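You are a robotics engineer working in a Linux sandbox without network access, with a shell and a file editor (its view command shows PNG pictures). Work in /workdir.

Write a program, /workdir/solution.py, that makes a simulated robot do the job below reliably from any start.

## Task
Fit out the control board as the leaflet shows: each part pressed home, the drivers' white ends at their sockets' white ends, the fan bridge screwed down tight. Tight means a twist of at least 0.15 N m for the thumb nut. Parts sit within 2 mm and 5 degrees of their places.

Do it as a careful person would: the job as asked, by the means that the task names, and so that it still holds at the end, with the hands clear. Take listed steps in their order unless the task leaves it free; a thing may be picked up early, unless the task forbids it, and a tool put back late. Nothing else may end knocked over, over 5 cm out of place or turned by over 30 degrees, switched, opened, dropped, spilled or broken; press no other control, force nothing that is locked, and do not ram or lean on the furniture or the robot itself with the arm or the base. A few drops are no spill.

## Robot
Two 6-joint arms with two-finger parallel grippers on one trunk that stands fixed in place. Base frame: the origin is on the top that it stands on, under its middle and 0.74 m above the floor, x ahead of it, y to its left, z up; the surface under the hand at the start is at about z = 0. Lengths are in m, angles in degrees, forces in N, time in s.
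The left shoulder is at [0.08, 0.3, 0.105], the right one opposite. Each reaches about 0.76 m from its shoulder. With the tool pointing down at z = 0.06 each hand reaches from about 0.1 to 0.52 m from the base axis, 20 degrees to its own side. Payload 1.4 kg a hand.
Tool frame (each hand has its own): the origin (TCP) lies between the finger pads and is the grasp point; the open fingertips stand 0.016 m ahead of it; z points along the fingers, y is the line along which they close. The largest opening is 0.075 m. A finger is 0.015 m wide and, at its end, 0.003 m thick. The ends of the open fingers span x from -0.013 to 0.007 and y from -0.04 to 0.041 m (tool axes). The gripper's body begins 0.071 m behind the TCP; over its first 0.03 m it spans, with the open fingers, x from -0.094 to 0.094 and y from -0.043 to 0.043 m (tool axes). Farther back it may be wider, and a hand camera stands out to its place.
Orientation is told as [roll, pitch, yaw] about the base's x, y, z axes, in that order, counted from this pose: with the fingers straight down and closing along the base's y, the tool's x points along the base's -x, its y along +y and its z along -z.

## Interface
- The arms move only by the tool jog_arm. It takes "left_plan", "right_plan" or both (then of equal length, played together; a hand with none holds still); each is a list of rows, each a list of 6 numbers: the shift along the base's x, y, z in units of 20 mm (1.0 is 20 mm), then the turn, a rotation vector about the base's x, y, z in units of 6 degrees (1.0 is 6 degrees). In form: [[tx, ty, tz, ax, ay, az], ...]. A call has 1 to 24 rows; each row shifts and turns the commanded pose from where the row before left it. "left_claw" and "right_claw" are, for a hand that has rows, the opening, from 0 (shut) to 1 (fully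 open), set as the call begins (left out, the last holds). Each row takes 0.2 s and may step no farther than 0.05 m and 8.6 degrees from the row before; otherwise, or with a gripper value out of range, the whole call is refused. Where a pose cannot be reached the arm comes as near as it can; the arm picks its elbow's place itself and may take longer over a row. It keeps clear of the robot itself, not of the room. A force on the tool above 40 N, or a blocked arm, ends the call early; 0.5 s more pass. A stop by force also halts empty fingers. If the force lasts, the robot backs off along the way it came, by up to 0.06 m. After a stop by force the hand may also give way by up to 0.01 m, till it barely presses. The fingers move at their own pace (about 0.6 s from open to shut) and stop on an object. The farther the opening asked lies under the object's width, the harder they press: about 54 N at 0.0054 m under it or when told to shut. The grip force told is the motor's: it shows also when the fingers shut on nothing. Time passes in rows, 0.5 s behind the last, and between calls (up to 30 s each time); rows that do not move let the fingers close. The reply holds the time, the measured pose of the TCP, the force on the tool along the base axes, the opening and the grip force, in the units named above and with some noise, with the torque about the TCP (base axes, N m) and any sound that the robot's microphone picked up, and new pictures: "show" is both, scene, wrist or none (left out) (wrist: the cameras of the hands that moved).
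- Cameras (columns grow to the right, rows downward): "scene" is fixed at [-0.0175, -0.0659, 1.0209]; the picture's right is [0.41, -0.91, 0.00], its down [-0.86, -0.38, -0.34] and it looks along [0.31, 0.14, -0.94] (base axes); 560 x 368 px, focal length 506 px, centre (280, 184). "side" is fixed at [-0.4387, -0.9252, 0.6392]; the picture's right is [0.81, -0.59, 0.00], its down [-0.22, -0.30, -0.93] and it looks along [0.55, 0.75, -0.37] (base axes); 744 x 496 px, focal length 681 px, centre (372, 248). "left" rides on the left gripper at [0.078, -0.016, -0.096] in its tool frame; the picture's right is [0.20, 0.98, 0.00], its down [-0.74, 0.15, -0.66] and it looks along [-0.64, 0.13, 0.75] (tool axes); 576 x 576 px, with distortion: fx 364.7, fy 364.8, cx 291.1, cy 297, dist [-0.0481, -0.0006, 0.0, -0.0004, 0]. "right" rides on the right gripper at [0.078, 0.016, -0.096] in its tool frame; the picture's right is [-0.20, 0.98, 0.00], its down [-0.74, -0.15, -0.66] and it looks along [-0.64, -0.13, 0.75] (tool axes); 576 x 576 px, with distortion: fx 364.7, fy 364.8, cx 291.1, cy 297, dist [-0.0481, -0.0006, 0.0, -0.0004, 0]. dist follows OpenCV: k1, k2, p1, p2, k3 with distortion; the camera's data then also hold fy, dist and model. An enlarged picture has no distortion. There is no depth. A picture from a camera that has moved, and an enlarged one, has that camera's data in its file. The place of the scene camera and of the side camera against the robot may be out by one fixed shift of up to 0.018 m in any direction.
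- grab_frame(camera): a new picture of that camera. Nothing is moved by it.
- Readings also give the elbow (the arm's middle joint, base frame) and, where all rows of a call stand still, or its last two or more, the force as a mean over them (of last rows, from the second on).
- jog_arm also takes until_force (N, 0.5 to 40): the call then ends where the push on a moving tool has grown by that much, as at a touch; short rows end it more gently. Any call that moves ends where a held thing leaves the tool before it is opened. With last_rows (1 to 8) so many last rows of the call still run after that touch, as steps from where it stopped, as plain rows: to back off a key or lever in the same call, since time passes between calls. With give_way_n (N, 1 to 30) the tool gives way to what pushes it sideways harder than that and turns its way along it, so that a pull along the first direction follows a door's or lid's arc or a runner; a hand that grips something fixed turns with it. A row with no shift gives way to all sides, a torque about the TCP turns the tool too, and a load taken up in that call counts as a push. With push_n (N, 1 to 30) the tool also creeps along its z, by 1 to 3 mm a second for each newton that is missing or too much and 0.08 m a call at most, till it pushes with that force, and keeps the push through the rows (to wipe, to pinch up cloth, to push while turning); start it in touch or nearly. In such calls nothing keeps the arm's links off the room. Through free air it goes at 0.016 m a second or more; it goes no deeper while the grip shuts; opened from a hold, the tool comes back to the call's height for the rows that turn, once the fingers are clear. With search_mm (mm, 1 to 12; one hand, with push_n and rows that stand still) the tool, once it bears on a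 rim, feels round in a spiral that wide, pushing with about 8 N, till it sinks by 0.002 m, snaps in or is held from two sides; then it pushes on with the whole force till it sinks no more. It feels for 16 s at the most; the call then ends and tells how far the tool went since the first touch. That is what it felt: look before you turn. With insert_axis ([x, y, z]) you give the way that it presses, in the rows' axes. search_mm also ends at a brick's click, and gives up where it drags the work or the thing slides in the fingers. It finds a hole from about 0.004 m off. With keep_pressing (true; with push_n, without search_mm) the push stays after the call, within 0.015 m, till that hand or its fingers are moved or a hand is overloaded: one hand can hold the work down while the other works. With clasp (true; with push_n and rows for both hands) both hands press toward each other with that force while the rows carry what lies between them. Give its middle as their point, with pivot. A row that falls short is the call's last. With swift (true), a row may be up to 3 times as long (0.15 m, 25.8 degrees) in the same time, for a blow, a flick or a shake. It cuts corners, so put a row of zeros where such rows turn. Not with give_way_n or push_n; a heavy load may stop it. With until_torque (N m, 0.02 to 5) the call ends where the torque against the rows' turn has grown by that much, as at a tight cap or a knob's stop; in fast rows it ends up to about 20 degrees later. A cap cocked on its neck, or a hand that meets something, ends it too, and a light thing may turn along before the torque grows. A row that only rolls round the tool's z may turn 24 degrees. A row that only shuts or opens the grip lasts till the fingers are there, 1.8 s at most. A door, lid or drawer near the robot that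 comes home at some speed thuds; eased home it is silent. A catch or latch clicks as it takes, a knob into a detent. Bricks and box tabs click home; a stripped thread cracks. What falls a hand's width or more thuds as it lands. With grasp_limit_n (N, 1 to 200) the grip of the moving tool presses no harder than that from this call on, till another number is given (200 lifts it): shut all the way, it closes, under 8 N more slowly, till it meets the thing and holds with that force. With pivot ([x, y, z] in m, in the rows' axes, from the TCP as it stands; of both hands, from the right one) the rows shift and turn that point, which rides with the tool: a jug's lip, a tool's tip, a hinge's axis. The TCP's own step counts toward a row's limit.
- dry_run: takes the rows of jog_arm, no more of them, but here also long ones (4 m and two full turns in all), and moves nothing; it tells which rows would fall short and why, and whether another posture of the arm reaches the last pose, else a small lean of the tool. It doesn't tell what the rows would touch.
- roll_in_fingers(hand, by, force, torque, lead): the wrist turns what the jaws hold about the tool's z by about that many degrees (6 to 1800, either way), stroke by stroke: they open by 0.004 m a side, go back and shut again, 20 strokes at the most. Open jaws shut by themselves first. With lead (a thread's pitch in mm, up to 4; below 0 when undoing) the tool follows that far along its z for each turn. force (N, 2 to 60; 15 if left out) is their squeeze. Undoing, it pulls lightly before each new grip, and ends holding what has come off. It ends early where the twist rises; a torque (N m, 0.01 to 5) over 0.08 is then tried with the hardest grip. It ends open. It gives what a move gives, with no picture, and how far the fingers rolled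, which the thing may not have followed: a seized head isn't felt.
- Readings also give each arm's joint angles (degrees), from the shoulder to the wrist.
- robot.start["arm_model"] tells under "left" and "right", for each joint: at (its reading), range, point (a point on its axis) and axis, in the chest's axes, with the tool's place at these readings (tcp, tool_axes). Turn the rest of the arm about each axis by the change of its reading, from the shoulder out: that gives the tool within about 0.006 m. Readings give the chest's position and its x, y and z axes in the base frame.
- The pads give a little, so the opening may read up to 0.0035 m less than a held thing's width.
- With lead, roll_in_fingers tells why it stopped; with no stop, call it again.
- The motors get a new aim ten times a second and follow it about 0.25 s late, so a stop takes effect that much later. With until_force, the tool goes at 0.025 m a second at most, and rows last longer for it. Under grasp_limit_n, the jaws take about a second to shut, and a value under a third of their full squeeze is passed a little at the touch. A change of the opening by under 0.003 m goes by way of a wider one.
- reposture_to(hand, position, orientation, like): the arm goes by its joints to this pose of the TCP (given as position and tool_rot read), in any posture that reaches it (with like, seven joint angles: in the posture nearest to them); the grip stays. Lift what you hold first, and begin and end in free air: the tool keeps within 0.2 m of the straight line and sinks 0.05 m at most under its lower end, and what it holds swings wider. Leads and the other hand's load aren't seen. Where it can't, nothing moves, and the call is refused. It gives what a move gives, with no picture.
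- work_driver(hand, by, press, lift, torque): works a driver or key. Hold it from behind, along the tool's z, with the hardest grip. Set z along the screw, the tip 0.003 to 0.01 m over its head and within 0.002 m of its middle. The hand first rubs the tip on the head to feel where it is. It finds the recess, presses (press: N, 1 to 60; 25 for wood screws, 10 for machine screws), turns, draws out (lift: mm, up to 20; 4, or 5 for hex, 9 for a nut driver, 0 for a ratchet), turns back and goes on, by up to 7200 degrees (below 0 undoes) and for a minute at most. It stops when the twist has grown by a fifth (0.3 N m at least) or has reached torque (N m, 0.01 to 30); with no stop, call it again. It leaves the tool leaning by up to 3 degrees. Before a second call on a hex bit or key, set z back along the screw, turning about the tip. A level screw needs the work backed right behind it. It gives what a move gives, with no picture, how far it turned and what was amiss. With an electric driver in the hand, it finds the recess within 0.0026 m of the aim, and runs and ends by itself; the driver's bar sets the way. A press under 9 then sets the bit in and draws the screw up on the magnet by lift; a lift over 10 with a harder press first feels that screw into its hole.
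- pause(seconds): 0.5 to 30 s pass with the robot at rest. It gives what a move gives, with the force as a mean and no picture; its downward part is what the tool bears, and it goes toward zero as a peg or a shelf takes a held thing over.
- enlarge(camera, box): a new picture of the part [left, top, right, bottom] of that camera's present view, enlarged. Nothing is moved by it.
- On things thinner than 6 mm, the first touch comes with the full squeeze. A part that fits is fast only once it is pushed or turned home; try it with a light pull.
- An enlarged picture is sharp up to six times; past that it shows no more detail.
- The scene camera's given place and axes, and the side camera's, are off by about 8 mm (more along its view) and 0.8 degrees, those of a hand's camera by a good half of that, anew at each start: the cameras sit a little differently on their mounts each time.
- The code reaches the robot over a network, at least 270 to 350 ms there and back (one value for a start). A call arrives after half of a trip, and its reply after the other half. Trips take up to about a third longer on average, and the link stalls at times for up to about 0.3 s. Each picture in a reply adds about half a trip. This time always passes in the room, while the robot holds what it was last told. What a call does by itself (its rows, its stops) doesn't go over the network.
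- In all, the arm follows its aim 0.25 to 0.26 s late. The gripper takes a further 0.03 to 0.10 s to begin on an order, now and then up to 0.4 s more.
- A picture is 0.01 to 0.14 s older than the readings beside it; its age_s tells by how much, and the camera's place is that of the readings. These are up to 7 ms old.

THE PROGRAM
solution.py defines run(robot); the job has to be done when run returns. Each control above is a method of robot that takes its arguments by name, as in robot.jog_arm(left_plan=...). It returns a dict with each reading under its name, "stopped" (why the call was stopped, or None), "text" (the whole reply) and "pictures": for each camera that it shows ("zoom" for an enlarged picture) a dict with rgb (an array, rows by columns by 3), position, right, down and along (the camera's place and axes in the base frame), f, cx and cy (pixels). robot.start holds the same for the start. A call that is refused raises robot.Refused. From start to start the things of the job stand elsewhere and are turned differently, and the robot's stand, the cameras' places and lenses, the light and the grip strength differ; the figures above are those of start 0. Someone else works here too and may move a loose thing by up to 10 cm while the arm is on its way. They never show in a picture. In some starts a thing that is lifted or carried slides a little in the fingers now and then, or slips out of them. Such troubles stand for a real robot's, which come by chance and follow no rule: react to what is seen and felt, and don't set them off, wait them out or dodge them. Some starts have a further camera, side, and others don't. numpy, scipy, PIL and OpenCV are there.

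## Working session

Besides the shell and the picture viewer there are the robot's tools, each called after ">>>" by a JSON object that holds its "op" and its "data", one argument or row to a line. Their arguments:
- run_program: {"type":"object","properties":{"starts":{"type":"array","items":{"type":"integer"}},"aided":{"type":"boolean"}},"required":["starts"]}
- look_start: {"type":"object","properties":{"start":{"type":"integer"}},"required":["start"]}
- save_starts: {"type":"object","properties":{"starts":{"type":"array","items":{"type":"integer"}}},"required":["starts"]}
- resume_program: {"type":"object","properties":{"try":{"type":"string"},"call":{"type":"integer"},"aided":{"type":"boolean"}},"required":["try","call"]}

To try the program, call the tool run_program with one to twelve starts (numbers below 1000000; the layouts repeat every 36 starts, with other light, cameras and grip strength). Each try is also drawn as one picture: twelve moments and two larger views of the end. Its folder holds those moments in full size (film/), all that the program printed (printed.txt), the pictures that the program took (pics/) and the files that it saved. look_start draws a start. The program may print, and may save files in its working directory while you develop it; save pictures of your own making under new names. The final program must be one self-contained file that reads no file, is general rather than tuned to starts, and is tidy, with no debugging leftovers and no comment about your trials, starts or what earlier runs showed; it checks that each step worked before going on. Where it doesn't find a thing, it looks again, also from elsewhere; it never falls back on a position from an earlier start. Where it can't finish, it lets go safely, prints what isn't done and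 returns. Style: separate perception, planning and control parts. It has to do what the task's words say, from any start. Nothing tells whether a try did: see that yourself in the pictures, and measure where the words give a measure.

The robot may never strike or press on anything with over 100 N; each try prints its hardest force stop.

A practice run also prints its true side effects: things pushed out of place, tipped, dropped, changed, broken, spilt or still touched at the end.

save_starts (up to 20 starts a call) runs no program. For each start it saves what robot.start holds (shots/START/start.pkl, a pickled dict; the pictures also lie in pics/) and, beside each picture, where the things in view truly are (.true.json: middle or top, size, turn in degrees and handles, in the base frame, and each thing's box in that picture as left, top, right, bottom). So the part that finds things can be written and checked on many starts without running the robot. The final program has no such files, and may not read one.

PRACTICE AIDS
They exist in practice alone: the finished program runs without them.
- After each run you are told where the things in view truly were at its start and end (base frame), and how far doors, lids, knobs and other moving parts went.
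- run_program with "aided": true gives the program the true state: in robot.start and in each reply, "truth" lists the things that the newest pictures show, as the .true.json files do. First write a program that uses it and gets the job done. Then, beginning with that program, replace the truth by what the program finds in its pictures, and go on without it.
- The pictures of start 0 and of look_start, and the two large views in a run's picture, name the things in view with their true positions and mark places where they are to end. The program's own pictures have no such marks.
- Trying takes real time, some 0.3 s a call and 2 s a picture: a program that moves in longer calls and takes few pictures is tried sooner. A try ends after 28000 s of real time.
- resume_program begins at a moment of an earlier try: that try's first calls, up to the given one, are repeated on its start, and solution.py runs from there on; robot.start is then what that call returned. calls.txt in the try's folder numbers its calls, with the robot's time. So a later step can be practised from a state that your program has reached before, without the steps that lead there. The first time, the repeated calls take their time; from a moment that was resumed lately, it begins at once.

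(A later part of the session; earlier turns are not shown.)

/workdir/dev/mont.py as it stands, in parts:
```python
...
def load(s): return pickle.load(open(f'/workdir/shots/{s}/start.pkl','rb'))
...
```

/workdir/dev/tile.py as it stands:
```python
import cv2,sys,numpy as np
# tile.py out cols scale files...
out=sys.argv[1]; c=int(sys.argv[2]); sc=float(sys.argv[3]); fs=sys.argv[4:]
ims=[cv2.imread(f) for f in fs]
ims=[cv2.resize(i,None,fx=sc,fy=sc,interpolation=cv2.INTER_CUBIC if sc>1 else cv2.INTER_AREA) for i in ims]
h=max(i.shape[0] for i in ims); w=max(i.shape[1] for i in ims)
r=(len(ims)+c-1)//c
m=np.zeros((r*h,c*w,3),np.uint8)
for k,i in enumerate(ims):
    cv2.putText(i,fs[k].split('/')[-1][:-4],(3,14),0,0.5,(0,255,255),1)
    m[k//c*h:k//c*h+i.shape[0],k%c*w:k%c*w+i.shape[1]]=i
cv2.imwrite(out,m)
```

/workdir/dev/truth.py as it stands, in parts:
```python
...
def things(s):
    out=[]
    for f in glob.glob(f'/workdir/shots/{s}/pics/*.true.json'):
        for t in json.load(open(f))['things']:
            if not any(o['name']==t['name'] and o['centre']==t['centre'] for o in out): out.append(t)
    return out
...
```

```bash
cd /workdir; python3 dev/tile.py tmp/a.png 3 0.9 runs/008_start1/stand12_*.png runs/009_start0/left0.png; python3 dev/tile.py tmp/b.png 2 1 shots/0/pics/000_side.png shots/0/pics/000_left.png shots/3/pics/000_scene.png shots/3/pics/000_right.png; cat shots/0/pics/000_scene.true.json | python3 -c "
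import json,sys
for t in json.load(sys.stdin)['things']: print(t)"
```

```text
{'name': 'fan bridge', 'centre': [0.453, 0.127, 0.008], 'size': [0.172, 0.044, 0.015], 'yaw': 101.0, 'tilt': 0, 'foot_top_z': [0.0, 0.015], 'box': [241, 116, 320, 150]}
{'name': 'stepper driver', 'centre': [0.291, 0.238, 0.017], 'size': [0.015, 0.02, 0.023], 'yaw': 28.0, 'tilt': 0, 'foot_top_z': [0.005, 0.028], 'box': [198, 168, 209, 178]}
{'name': 'stepper driver', 'centre': [0.267, 0.121, 0.012], 'size': [0.015, 0.02, 0.023], 'yaw': -52.0, 'tilt': 0, 'foot_top_z': [0.0, 0.023], 'box': [243, 198, 252, 210]}
{'name': 'stepper driver', 'centre': [0.182, 0.246, 0.012], 'size': [0.015, 0.02, 0.023], 'yaw': 24.0, 'tilt': 0, 'foot_top_z': [0.0, 0.023], 'box': [171, 212, 182, 221]}
{'name': 'stepper driver', 'centre': [0.338, 0.126, 0.012], 'size': [0.015, 0.02, 0.023], 'yaw': -175.0, 'tilt': 0, 'foot_top_z': [0.0, 0.023], 'box': [254, 170, 265, 180]}
{'name': 'terminal plug', 'centre': [0.501, -0.259, 0.012], 'size': [0.017, 0.012, 0.023], 'yaw': 7.0, 'tilt': 0, 'foot_top_z': [0.0, 0.023], 'box': [449, 172, 457, 183]}
{'name': 'terminal plug', 'centre': [0.445, -0.151, 0.012], 'size': [0.017, 0.012, 0.023], 'yaw': -171.0, 'tilt': 0, 'foot_top_z': [0.0, 0.023], 'box': [393, 175, 402, 186]}
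{'name': 'blade fuse', 'centre': [0.474, -0.299, 0.002], 'size': [0.019, 0.005, 0.019], 'yaw': -112.0, 'tilt': 87, 'foot_top_z': [-0.001, 0.005], 'box': [460, 192, 470, 203]}
{'name': 'blade fuse', 'centre': [0.459, -0.068, 0.002], 'size': [0.019, 0.005, 0.019], 'yaw': 24.0, 'tilt': 87, 'foot_top_z': [-0.001, 0.005], 'box': [358, 159, 367, 167]}
{'name': 'plug-in relay', 'centre': [0.376, -0.153, 0.017], 'size': [0.023, 0.015, 0.034], 'yaw': -44.0, 'tilt': 0, 'foot_top_z': [0.0, 0.034], 'box': [381, 201, 396, 214]}
{'name': 'thumb nut', 'centre': [0.123, -0.168, 0.011], 'size': [0.023, 0.023, 0.022], 'yaw': 16.0, 'tilt': 0, 'foot_top_z': [0.0, 0.022], 'box': [345, 319, 358, 332]}
{'name': 'thumb nut', 'centre': [0.465, -0.009, 0.011], 'size': [0.023, 0.023, 0.022], 'yaw': 38.0, 'tilt': 0, 'foot_top_z': [0.0, 0.022], 'box': [334, 142, 345, 154]}
{'name': 'parts stand', 'centre': [0.29, -0.23, 0.008], 'size': [0.14, 0.096, 0.016], 'yaw': -90.0, 'tilt': 0, 'foot_top_z': [0.0, 0.016], 'box': [368, 228, 447, 297]}
{'name': 'antistatic pad', 'centre': [0.286, 0.222, 0.003], 'size': [0.124, 0.096, 0.005], 'yaw': -87.0, 'tilt': 0, 'foot_top_z': [0.0, 0.005], 'box': [175, 152, 244, 210]}
{'name': 'magnifying glass', 'centre': [0.57, 0.33, 0.009], 'size': [0.19, 0.083, 0.018], 'yaw': 176.0, 'tilt': 0, 'foot_top_z': [0.0, 0.018], 'handles': [[0.618, 0.327, 0.009]], 'box': [195, 28, 244, 93]}
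{'name': 'turntable platter', 'centre': [0.408, 0.465, 0.018], 'size': [0.134, 0.134, 0.036], 'yaw': 20.0, 'tilt': 0, 'foot_top_z': [0.0, 0.036], 'box': [110, 75, 168, 120]}
```

View /workdir/tmp/a.png

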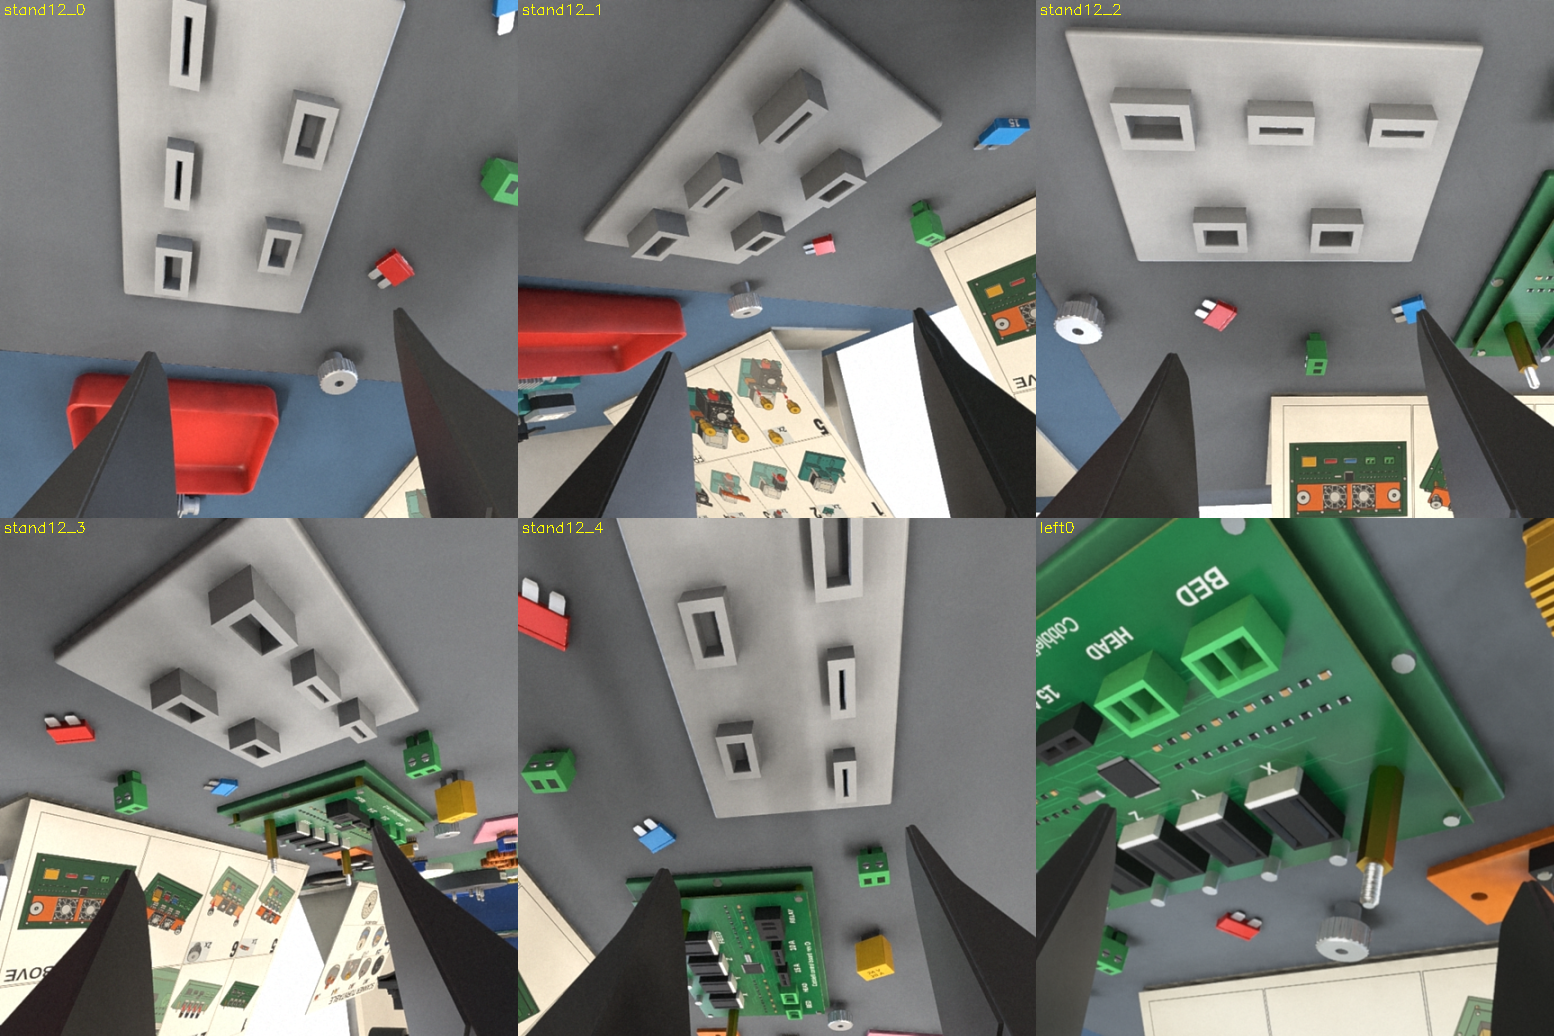

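View /workdir/tmp/b.png

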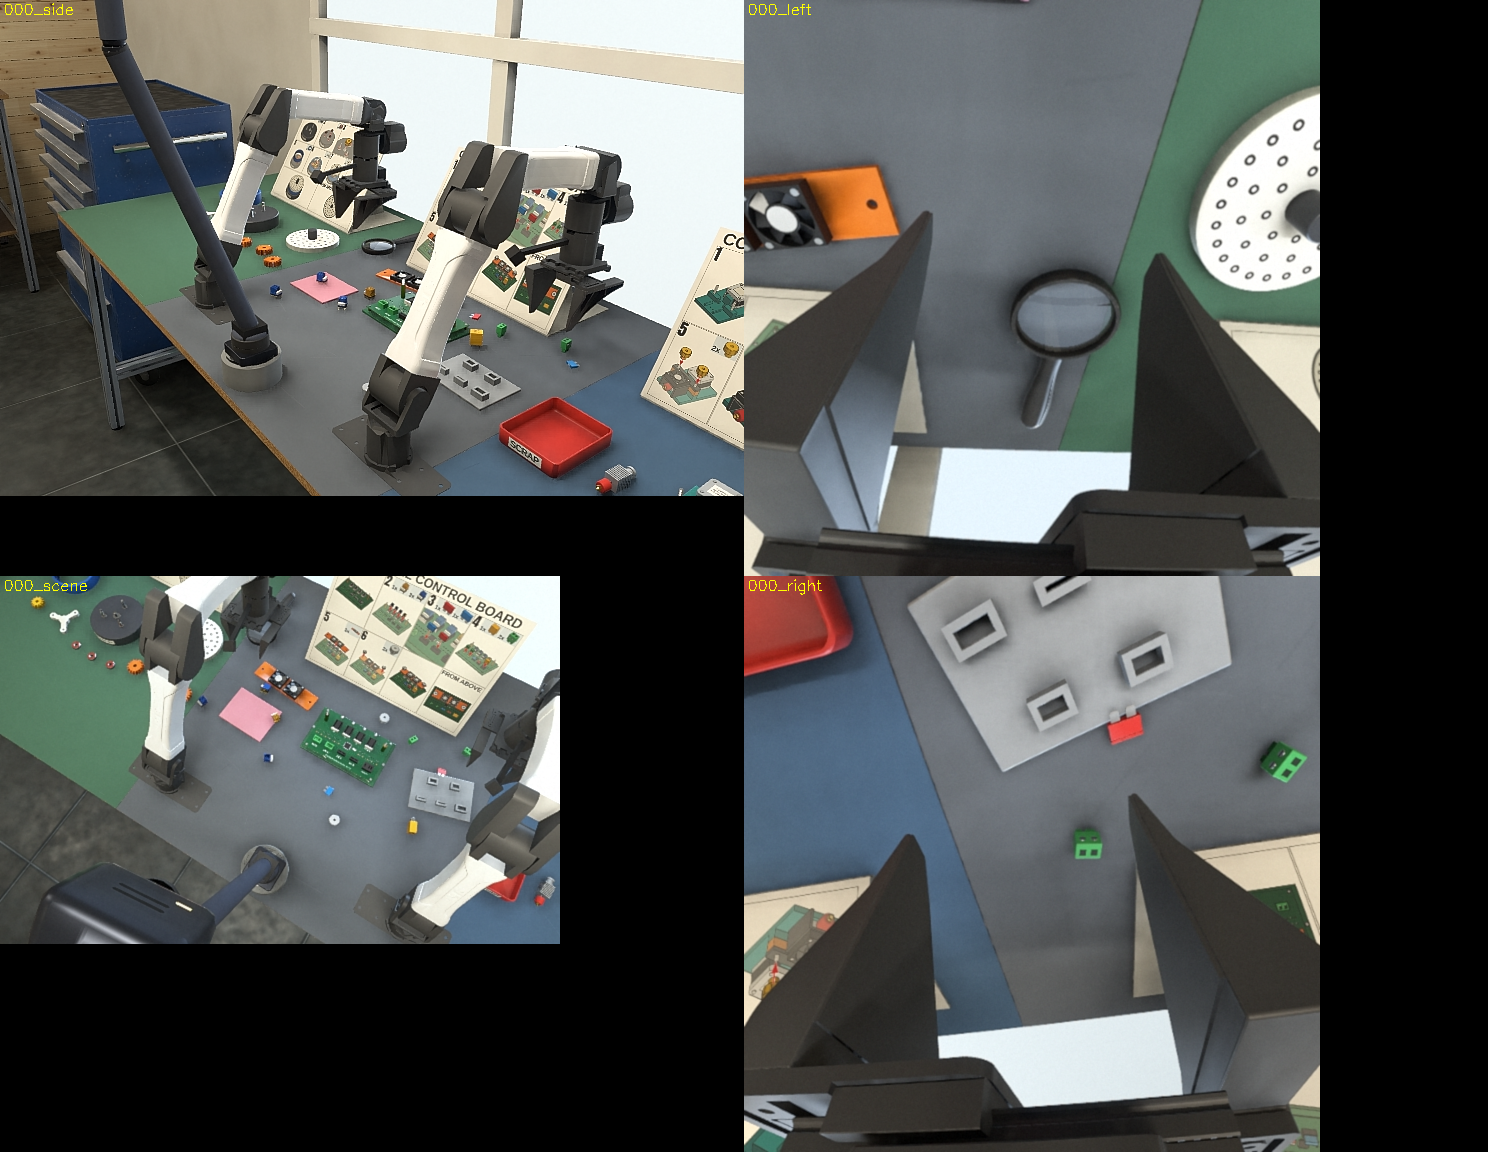

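```bash
cd /workdir; python3 - <<'E'
import sys; sys.path.insert(0,'dev')
from truth import things
import collections,numpy as np
A=collections.defaultdict(list)
for s in range(36):
    for t in things(s): A[t['name']].append((s,t))
for k,v in A.items():
    c=np.array([t['centre'] for s,t in v]); print(k,len(v),c.min(0),c.max(0),v[0][1]['size'],sorted(set(t['tilt'] for s,t in v))[:12], min(t['yaw'] for s,t in v),max(t['yaw'] for s,t in v))
import pickle
L=pickle.load(open('runs/010_start0/log.pkl','rb'))
print(L[-1][0],L[-1][1]); print(L[-1][2]['text'])
seen=set()
for n,k,r in L:
    for l in r.get('text','').split('\n'):
        if not l.startswith(('left_','right_','chest','clock')) and l[:25] not in seen: seen.add(l[:25]); print(n,'|',l[:300],'|',r.get('stopped'))
print(L[0][2]['arm_model']['left'])
E
```

```text
fan bridge 36 [0.312 0.118 0.008] [0.555 0.303 0.008] [0.172, 0.044, 0.015] [0] -178.0 101.0
stepper driver 144 [ 0.072 -0.054  0.008] [0.477 0.351 0.018] [0.015, 0.02, 0.023] [0, 18, 93, 180] -178.0 179.0
terminal plug 72 [ 0.103 -0.357  0.006] [0.522 0.064 0.012] [0.017, 0.012, 0.023] [0, 90] -178.0 174.0
blade fuse 72 [ 0.1   -0.341  0.002] [0.547 0.119 0.01 ] [0.019, 0.005, 0.019] [87, 102, 118, 180] -161.0 179.0
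plug-in relay 36 [ 0.122 -0.338  0.008] [0.487 0.039 0.017] [0.023, 0.015, 0.034] [0, 90, 94] -163.0 180.0
thumb nut 72 [ 0.081 -0.355  0.011] [0.51  0.144 0.011] [0.023, 0.023, 0.022] [0] -173.0 174.0
parts stand 33 [ 0.24  -0.259  0.008] [ 0.417 -0.221  0.008] [0.14, 0.096, 0.016] [0] -94.0 -74.0
antistatic pad 24 [0.193 0.168 0.003] [0.318 0.252 0.003] [0.124, 0.096, 0.005] [0] -109.0 -65.0
magnifying glass 36 [0.52  0.33  0.009] [0.57  0.33  0.009] [0.19, 0.083, 0.018] [0] 176.0 176.0
turntable platter 36 [0.358 0.465 0.018] [0.408 0.465 0.018] [0.134, 0.134, 0.036] [0] 20.0 20.0
scrap tray 2 [ 0.275 -0.42   0.014] [ 0.275 -0.42   0.014] [0.11, 0.13, 0.028] [0] -90.0 -90.0
planet gear 13 [0.258 0.401 0.007] [0.258 0.401 0.007] [0.042, 0.042, 0.014] [0] -24.0 -24.0
reposture_to {'hand': 'left', 'position': [np.float64(0.2), np.float64(-0.0), np.float64(0.05)], 'orientation': [0, 0, 0], 'like': [58.2, 18.7, 0.0, 92.5, 69.9, 89.3, 58.0]}
clock: 87.6
left_position: [0.2012, -0.0024, 0.0567]
left_tool_rot: [-1.0, 0.1, -0.2]
left_contact_force: [0.9, 0.7, 3.4]
left_torque: [0.05, 0.08, -0.05]
left_finger_gap: 0.0
left_grasp_force: 41.5
left_joint angles: [58.3, 18.9, 0.0, 98.1, 62.2, 89.3, 58.1]
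left_elbow: [0.1149, 0.21, 0.3551]
right_position: [0.3989, -0.2954, 0.1242]
right_tool_rot: [0.4, 0.6, -0.1]
right_contact_force: [-0.5, -1.5, 0.1]
right_torque: [-0.02, -0.01, 0.0]
right_finger_gap: 0.0751
right_grasp_force: 0.0
right_joint angles: [0.5, 25.5, 0.0, 73.5, 81.5, 89.6, 0.5]
right_elbow: [0.1942, -0.299, 0.3429]
chest position: [-0.0001, -0.0, 0.1052]
chest axes: [[1.0, 0.0, 0.0], [0.0, 1.0, 0.0], [0.0, 0.0, 1.0]]
jog_arm | left joints allow a turn about the tool's z of: [160.0, -80.0] | None
jog_arm | stopped in row 11 (left hand): the force on the tool changed by as much as was asked; the commanded pose now lies on the row's line, as far along as the tool got | stopped in row 11 (left hand): the force on the tool changed by as much as was asked; the commanded pose now lies on the row's line, as far along as the tool got
roll_in_fingers | fingers rolled: 0.0 | the jaws are shut, and hold nothing
roll_in_fingers | strokes: 0 | the jaws are shut, and hold nothing
roll_in_fingers | stopped: the jaws are shut, and hold nothing | the jaws are shut, and hold nothing
{'at': [0.52, 24.77, 0.0, 75.45, 80.03, 89.72, 0.63], 'range': [[-148.0, 173.0], [-88.0, 118.0], [0.0, 0.0], [2.0, 175.0], [-88.0, 88.0], [2.0, 178.0], [-118.0, 118.0]], 'point': [[0.06, 0.3, -0.0409], [0.08, 0.2998, 0.0], [0.08, 0.2998, 0.0], [0.1906, 0.2988, 0.2397], [0.4424, 0.2965, 0.2553], [0.4816, 0.2961, 0.1811], [0.4419, 0.2963, 0.146]], 'axis': [[0.0, 0.0, -1.0], [0.0092, 1.0, 0.0], [0.0, 0.0, 0.0], [0.0092, 1.0, 0.0], [0.0092, 1.0, 0.0], [1.0, -0.0092, -0.0044], [0.0044, 0.0049, 1.0]], 'slides': [False, False, False, False, False, False, False], 'tcp': [0.3973, 0.2956, 0.0152], 'tool_axes': [[-1.0, -0.0018, 0.0044], [-0.0018, 1.0, -0.0049], [-0.0044, -0.0049, -1.0]]}
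```

```bash
cd /workdir; grep -h -i "reach\|short" runs/*/calls.txt | sort | uniq | head -5; python3 - <<'E'
import pickle,glob
seen=set()
for f in glob.glob('/workdir/runs/*/log.pkl'):
    for n,k,r in pickle.load(open(f,'rb')):
        for l in r.get('text','').split('\n'):
            if not l.startswith(('left_','right_','chest','clock')) and l[:18] not in seen: seen.add(l[:18]); print(n,'|',l[:400],'|',r.get('stopped'))
E
head -5 runs/010_start0/calls.txt; cat runs/010_start0/printed.txt | tail -32 | cut -c1-260
```

```text
jog_arm | left joints allow a turn about the tool's z of: [160.0, -80.0] | None
jog_arm | right joints allow a turn about the tool's z of: [80.0, -160.0] | None
enlarge | 2.00 times; it has an f, cx and cy of its own | None
enlarge | 2.63 times; it has an f, cx and cy of its own | None
enlarge | 2.52 times; it has an f, cx and cy of its own | None
enlarge | 2.65 times; it has an f, cx and cy of its own | None
enlarge | 1.91 times; it has an f, cx and cy of its own | None
enlarge | 2.54 times; it has an f, cx and cy of its own | None
enlarge | 2.02 times; it has an f, cx and cy of its own | None
enlarge | 1.90 times; it has an f, cx and cy of its own | None
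enlarge | 1.84 times; it has an f, cx and cy of its own | None
jog_arm | right hand out of reach, approached as far as the arm can: row 1 (row 1: joint 4 at its end (1 is at the shoulder); short by 0.006 m and 0.0 degrees) | None
enlarge | 1.74 times; it has an f, cx and cy of its own | None
enlarge | 2.19 times; it has an f, cx and cy of its own | None
enlarge | 1.88 times; it has an f, cx and cy of its own | None
enlarge | 2.35 times; it has an f, cx and cy of its own | None
enlarge | 2.08 times; it has an f, cx and cy of its own | None
enlarge | 2.05 times; it has an f, cx and cy of its own | None
enlarge | 2.09 times; it has an f, cx and cy of its own | None
enlarge | 2.13 times; it has an f, cx and cy of its own | None
enlarge | 2.15 times; it has an f, cx and cy of its own | None
enlarge | 2.12 times; it has an f, cx and cy of its own | None
enlarge | 2.23 times; it has an f, cx and cy of its own | None
enlarge | 1.66 times; it has an f, cx and cy of its own | None
enlarge | 1.58 times; it has an f, cx and cy of its own | None
jog_arm | the right forearm leant on something, up to 9 N | None
enlarge | 1.54 times; it has an f, cx and cy of its own | None
enlarge | 1.57 times; it has an f, cx and cy of its own | None
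enlarge | 1.55 times; it has an f, cx and cy of its own | None
enlarge | 1.72 times; it has an f, cx and cy of its own | None
enlarge | 1.92 times; it has an f, cx and cy of its own | None
enlarge | 2.79 times; it has an f, cx and cy of its own | None
jog_arm | left hand out of reach, approached as far as the arm can: row 7 (row 7: joint 4 at its end (1 is at the shoulder); short by 0.011 m and 5.0 degrees) | None
enlarge | 2.62 times; it has an f, cx and cy of its own | None
enlarge | 2.70 times; it has an f, cx and cy of its own | None
enlarge | 2.84 times; it has an f, cx and cy of its own | None
enlarge | 3.37 times; it has an f, cx and cy of its own | None
enlarge | 3.71 times; it has an f, cx and cy of its own | None
enlarge | 2.91 times; it has an f, cx and cy of its own | None
enlarge | 2.76 times; it has an f, cx and cy of its own | None
enlarge | 2.86 times; it has an f, cx and cy of its own | None
enlarge | 2.78 times; it has an f, cx and cy of its own | None
enlarge | 2.69 times; it has an f, cx and cy of its own | None
enlarge | 3.28 times; it has an f, cx and cy of its own | None
enlarge | 3.19 times; it has an f, cx and cy of its own | None
enlarge | 2.26 times; it has an f, cx and cy of its own | None
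enlarge | 2.11 times; it has an f, cx and cy of its own | None
enlarge | 3.22 times; it has an f, cx and cy of its own | None
enlarge | 2.32 times; it has an f, cx and cy of its own | None
enlarge | 2.22 times; it has an f, cx and cy of its own | None
enlarge | 2.60 times; it has an f, cx and cy of its own | None
enlarge | 2.67 times; it has an f, cx and cy of its own | None
enlarge | 2.58 times; it has an f, cx and cy of its own | None
enlarge | 2.30 times; it has an f, cx and cy of its own | None
enlarge | 2.28 times; it has an f, cx and cy of its own | None
enlarge | 1.82 times; it has an f, cx and cy of its own | None
enlarge | 3.68 times; it has an f, cx and cy of its own | None
enlarge | 4.12 times; it has an f, cx and cy of its own | None
enlarge | 4.15 times; it has an f, cx and cy of its own | None
enlarge | 4.19 times; it has an f, cx and cy of its own | None
enlarge | 4.21 times; it has an f, cx and cy of its own | None
enlarge | 4.11 times; it has an f, cx and cy of its own | None
grab_frame | taken | None
enlarge | 4.87 times; it has an f, cx and cy of its own | None
enlarge | 2.92 times; it has an f, cx and cy of its own | None
enlarge | 4.85 times; it has an f, cx and cy of its own | None
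enlarge | 1.98 times; it has an f, cx and cy of its own | None
enlarge | 2.46 times; it has an f, cx and cy of its own | None
enlarge | 2.55 times; it has an f, cx and cy of its own | None
enlarge | 2.42 times; it has an f, cx and cy of its own | None
enlarge | 2.56 times; it has an f, cx and cy of its own | None
enlarge | 2.51 times; it has an f, cx and cy of its own | None
enlarge | 2.40 times; it has an f, cx and cy of its own | None
enlarge | 2.44 times; it has an f, cx and cy of its own | None
enlarge | 1.94 times; it has an f, cx and cy of its own | None
enlarge | 1.99 times; it has an f, cx and cy of its own | None
enlarge | 1.81 times; it has an f, cx and cy of its own | None
enlarge | 1.93 times; it has an f, cx and cy of its own | None
enlarge | 2.98 times; it has an f, cx and cy of its own | None
enlarge | 2.03 times; it has an f, cx and cy of its own | None
enlarge | 2.93 times; it has an f, cx and cy of its own | None
enlarge | 2.82 times; it has an f, cx and cy of its own | None
enlarge | 1.86 times; it has an f, cx and cy of its own | None
enlarge | 2.87 times; it has an f, cx and cy of its own | None
enlarge | 1.87 times; it has an f, cx and cy of its own | None
enlarge | 2.16 times; it has an f, cx and cy of its own | None
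enlarge | 2.18 times; it has an f, cx and cy of its own | None
enlarge | 2.06 times; it has an f, cx and cy of its own | None
enlarge | 1.89 times; it has an f, cx and cy of its own | None
enlarge | 2.77 times; it has an f, cx and cy of its own | None
enlarge | 3.40 times; it has an f, cx and cy of its own | None
enlarge | 2.88 times; it has an f, cx and cy of its own | None
enlarge | 2.66 times; it has an f, cx and cy of its own | None
enlarge | 2.10 times; it has an f, cx and cy of its own | None
enlarge | 2.07 times; it has an f, cx and cy of its own | None
enlarge | 2.14 times; it has an f, cx and cy of its own | None
enlarge | 2.04 times; it has an f, cx and cy of its own | None
enlarge | 2.01 times; it has an f, cx and cy of its own | None
enlarge | 2.64 times; it has an f, cx and cy of its own | None
enlarge | 3.01 times; it has an f, cx and cy of its own | None
enlarge | 1.97 times; it has an f, cx and cy of its own | None
enlarge | 3.20 times; it has an f, cx and cy of its own | None
enlarge | 1.95 times; it has an f, cx and cy of its own | None
enlarge | 1.80 times; it has an f, cx and cy of its own | None
enlarge | 3.26 times; it has an f, cx and cy of its own | None
enlarge | 2.80 times; it has an f, cx and cy of its own | None
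enlarge | 2.81 times; it has an f, cx and cy of its own | None
enlarge | 3.13 times; it has an f, cx and cy of its own | None
enlarge | 2.38 times; it has an f, cx and cy of its own | None
enlarge | 1.96 times; it has an f, cx and cy of its own | None
enlarge | 1.83 times; it has an f, cx and cy of its own | None
enlarge | 2.59 times; it has an f, cx and cy of its own | None
enlarge | 2.43 times; it has an f, cx and cy of its own | None
enlarge | 2.73 times; it has an f, cx and cy of its own | None
enlarge | 3.36 times; it has an f, cx and cy of its own | None
enlarge | 3.48 times; it has an f, cx and cy of its own | None
enlarge | 1.85 times; it has an f, cx and cy of its own | None
enlarge | 2.90 times; it has an f, cx and cy of its own | None
enlarge | 1.77 times; it has an f, cx and cy of its own | None
enlarge | 3.29 times; it has an f, cx and cy of its own | None
enlarge | 5.27 times; it has an f, cx and cy of its own | None
enlarge | 5.32 times; it has an f, cx and cy of its own | None
enlarge | 1.40 times; it has an f, cx and cy of its own | None
enlarge | 1.38 times; it has an f, cx and cy of its own | None
enlarge | 1.37 times; it has an f, cx and cy of its own | None
enlarge | 4.05 times; it has an f, cx and cy of its own | None
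enlarge | 3.98 times; it has an f, cx and cy of its own | None
enlarge | 3.92 times; it has an f, cx and cy of its own | None
enlarge | 3.86 times; it has an f, cx and cy of its own | None
enlarge | 4.00 times; it has an f, cx and cy of its own | None
enlarge | 3.96 times; it has an f, cx and cy of its own | None
enlarge | 1.39 times; it has an f, cx and cy of its own | None
enlarge | 4.14 times; it has an f, cx and cy of its own | None
enlarge | 4.08 times; it has an f, cx and cy of its own | None
enlarge | 4.09 times; it has an f, cx and cy of its own | None
enlarge | 4.18 times; it has an f, cx and cy of its own | None
enlarge | 4.13 times; it has an f, cx and cy of its own | None
enlarge | 4.32 times; it has an f, cx and cy of its own | None
enlarge | 4.30 times; it has an f, cx and cy of its own | None
enlarge | 4.10 times; it has an f, cx and cy of its own | None
enlarge | 3.00 times; it has an f, cx and cy of its own | None
enlarge | 1.79 times; it has an f, cx and cy of its own | None
enlarge | 3.44 times; it has an f, cx and cy of its own | None
enlarge | 2.20 times; it has an f, cx and cy of its own | None
enlarge | 2.29 times; it has an f, cx and cy of its own | None
enlarge | 3.11 times; it has an f, cx and cy of its own | None
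enlarge | 3.09 times; it has an f, cx and cy of its own | None
enlarge | 3.66 times; it has an f, cx and cy of its own | None
enlarge | 3.34 times; it has an f, cx and cy of its own | None
enlarge | 2.97 times; it has an f, cx and cy of its own | None
enlarge | 3.82 times; it has an f, cx and cy of its own | None
enlarge | 3.25 times; it has an f, cx and cy of its own | None
jog_arm | stopped in row 11 (left hand): the force on the tool changed by as much as was asked; the commanded pose now lies on the row's line, as far along as the tool got | stopped in row 11 (left hand): the force on the tool changed by as much as was asked; the commanded pose now lies on the row's line, as far along as the tool got
roll_in_fingers | fingers rolled: 0.0 | the jaws are shut, and hold nothing
roll_in_fingers | strokes: 0 | the jaws are shut, and hold nothing
roll_in_fingers | stopped: the jaws are shut, and hold nothing | the jaws are shut, and hold nothing
enlarge | 2.85 times; it has an f, cx and cy of its own | None
enlarge | 4.06 times; it has an f, cx and cy of its own | None
enlarge | 4.20 times; it has an f, cx and cy of its own | None
enlarge | 1.45 times; it has an f, cx and cy of its own | None
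enlarge | 1.44 times; it has an f, cx and cy of its own | None
enlarge | 1.43 times; it has an f, cx and cy of its own | None
enlarge | 4.16 times; it has an f, cx and cy of its own | None
enlarge | 4.50 times; it has an f, cx and cy of its own | None
enlarge | 4.48 times; it has an f, cx and cy of its own | None
enlarge | 4.33 times; it has an f, cx and cy of its own | None
enlarge | 4.43 times; it has an f, cx and cy of its own | None
enlarge | 3.58 times; it has an f, cx and cy of its own | None
enlarge | 1.62 times; it has an f, cx and cy of its own | None
enlarge | 3.76 times; it has an f, cx and cy of its own | None
enlarge | 1.51 times; it has an f, cx and cy of its own | None
enlarge | 3.46 times; it has an f, cx and cy of its own | None
enlarge | 1.60 times; it has an f, cx and cy of its own | None
enlarge | 1.49 times; it has an f, cx and cy of its own | None
enlarge | 3.45 times; it has an f, cx and cy of its own | None
enlarge | 3.64 times; it has an f, cx and cy of its own | None
enlarge | 1.59 times; it has an f, cx and cy of its own | None
enlarge | 3.63 times; it has an f, cx and cy of its own | None
enlarge | 1.56 times; it has an f, cx and cy of its own | None
enlarge | 3.62 times; it has an f, cx and cy of its own | None
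1 2.8 s jog_arm
2 4.2 s jog_arm
3 5.7 s jog_arm
4 7.1 s jog_arm
5 8.5 s jog_arm
3 [-0.19  0.4  -0.51  0.29  0.54 -0.47] [ 0.06 -0.11  0.14 -0.16  0.05 -0.15]
3 [-0.25 -0.2   0.39  0.44 -0.44  0.23] [ 0.16 -0.08  0.21 -0.08  0.18 -0.03]
3 [ 0.5  -0.43 -0.22  0.27 -0.56 -0.42] [-0.16 -0.07 -0.21 -0.12  0.01 -0.13]
3 [ 0.49  0.41  0.52  0.31 -0.18  0.43] [-0.05  0.27  0.15  0.24 -0.1  -0.01]
3 [ 0.57  0.23 -0.37 -0.38 -0.2  -0.41] [-0.28 -0.21  0.24 -0.1  -0.1   0.01]
3 [-0.49  0.51 -0.32  0.48  0.11  0.49] [ 0.2   0.12 -0.46  0.19  0.24  0.01]
3 [ 0.6  -0.33 -0.3  -0.57 -0.28 -0.4 ] [-0.07 -0.23 -0.37  0.08 -0.06 -0.06]
above t 60.8 p [ 0.2  -0.    0.06] err [ 0.4 -1.3  6. ] [-0.9 -0.3 -0.1] F [0.4, -0.1, 1.5] gap 0.0 None wall 2.3
until10 ["left joints allow a turn about the tool's z of: [180.0, -60.0]", "stopped in row 11 (left hand): the force on the tool changed by as much as was asked; the commanded pose now lies on the row's line, as far along as the tool got"]
until10 t 63.8 p [ 0.2   0.    0.02] err [ -0.2   0.6 -29.9] [-0.2  0.2  0. ] F [-0.7, 0.7, 1.5] gap 0.0 stopped in row 11 (left hand): the force on the tool changed by as much as was asked; the commanded pose now lies on the row's line, as far along as the to
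   lifted by [-1.   1.9 33. ] [0.5, 0.4, 0.0]
repost []
repost t 66.5 p [ 0.2  -0.    0.05] err [ 0.4 -0.3  2.3] [-0.2  0.1 -0.1] F [0.3, -1.6, 1.8] gap 0.0 None wall 0.7
plain70 ["left joints allow a turn about the tool's z of: [190.0, -60.0]"]
plain70 t 70.8 p [ 0.2  -0.    0.02] err [  0.6  -1.7 -32.5] [-1.8  0.  -0.1] F [2.3, -0.8, 20.8] gap 0.0 None wall 2.8
   lifted by [-2.   5.5  4. ] [-0.4, 0.6, -0.1]
repost []
repost t 73.5 p [ 0.2   0.    0.04] err [-1.4  2.3 -6.7] [ 0.7  1.2 -0.2] F [0.1, 0.8, -3.7] gap 0.0 None wall 0.8
near ["left joints allow a turn about the tool's z of: [190.0, -60.0]"]
near t 75.0 p [ 0.2  -0.    0.03] err [  0.3  -0.9 -24. ] [-0.8  0.3 -0.1] F [-1.2, 2.7, 1.3] gap 0.0 None wall 0.9
push15 ["left joints allow a turn about the tool's z of: [190.0, -60.0]"]
push15 t 78.2 p [ 0.2  -0.    0.02] err [  0.   -0.9 -31.8] [-1.   0.4 -0.2] F [2.3, -2.9, 15.9] gap 0.0 None wall 2.1
still ["left joints allow a turn about the tool's z of: [190.0, -60.0]"]
still t 79.7 p [ 0.2  -0.    0.02] err [  0.   -0.9 -31.8] [-1.   0.4 -0.2] F [2.7, -3.2, 15.6] gap 0.0 None wall 1.4
   lifted by [-2.8  5.4  8.9] [0.6, 1.2, -0.2]
repost []
repost t 82.4 p [ 0.2   0.    0.04] err [-0.9  1.9 -6.3] [ 0.4  1.1 -0.2] F [1.1, -0.2, -2.8] gap 0.0 None wall 0.7
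roll ['fingers rolled: 0.0', 'strokes: 0', 'stopped: the jaws are shut, and hold nothing']
roll t 84.8 p [ 0.2   0.    0.04] err [-0.9  1.6 -6.3] [ 0.4  1.  -0.2] F [0.7, 0.4, -2.0] gap 0.0 the jaws are shut, and hold nothing wall 1.4
   lifted by [ 0.  -0.1 39.1] [0.6, 1.2, -0.2]
repost []
repost t 87.6 p [ 0.2  -0.    0.06] err [ 1.2 -2.4  6.7] [-1.   0.1 -0.2] F [0.9, 0.7, 3.4] gap 0.0 None wall 0.8
```

```bash
cd /workdir; python3 - <<'E'
import pickle,glob
for f in glob.glob('/workdir/runs/*/log.pkl'):
    L=pickle.load(open(f,'rb'))
    for i,(n,k,r) in enumerate(L):
        if 'leant' in r.get('text',''):
            h='right' if 'right_plan' in k else 'left'
            prev=[x for x in L[:i] if h+'_position' in x[2]][-1][2]
            print(f,i,[l for l in r['text'].split('\n') if 'leant' in l],prev[h+'_position'],prev[h+'_joint angles'],'->',r[h+'_position'],r[h+'_tool_rot'],r[h+'_joint angles'],r[h+'_elbow'])
E
python3 dev/tile.py tmp/a.png 2 1 shots/5/pics/000_side.png shots/9/pics/000_side.png shots/7/pics/000_side.png shots/14/pics/000_side.png 2>&1 | tail -1; ls shots/*/pics/000_side.png | tr '\n' ' '
```

```text
/workdir/runs/009_start3/log.pkl 47 ['the right forearm leant on something, up to 9 N'] [0.3997, 0.0519, 0.0571] [27.6, 60.8, 0.0, 50.4, 78.9, 40.0, 76.1] -> [0.39, -0.0009, 0.0489] [-4.7, 51.9, -55.0] [22.4, 59.8, 0.0, 56.0, 86.4, 41.6, 65.0] [0.289, -0.2049, 0.2381]
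shots/0/pics/000_side.png shots/1/pics/000_side.png shots/10/pics/000_side.png shots/11/pics/000_side.png shots/12/pics/000_side.png shots/13/pics/000_side.png shots/14/pics/000_side.png shots/15/pics/000_side.png shots/16/pics/000_side.png shots/17/pics/000_side.png shots/18/pics/000_side.png shots/19/pics/000_side.png shots/2/pics/000_side.png shots/20/pics/000_side.png shots/21/pics/000_side.png shots/22/pics/000_side.png shots/23/pics/000_side.png shots/24/pics/000_side.png shots/25/pics/000_side.png shots/26/pics/000_side.png shots/27/pics/000_side.png shots/28/pics/000_side.png shots/29/pics/000_side.png shots/3/pics/000_side.png shots/30/pics/000_side.png shots/31/pics/000_side.png shots/32/pics/000_side.png shots/33/pics/000_side.png shots/34/pics/000_side.png shots/35/pics/000_side.png shots/4/pics/000_side.png shots/5/pics/000_side.png shots/6/pics/000_side.png shots/7/pics/000_side.png shots/8/pics/000_side.png shots/9/pics/000_side.png 
```

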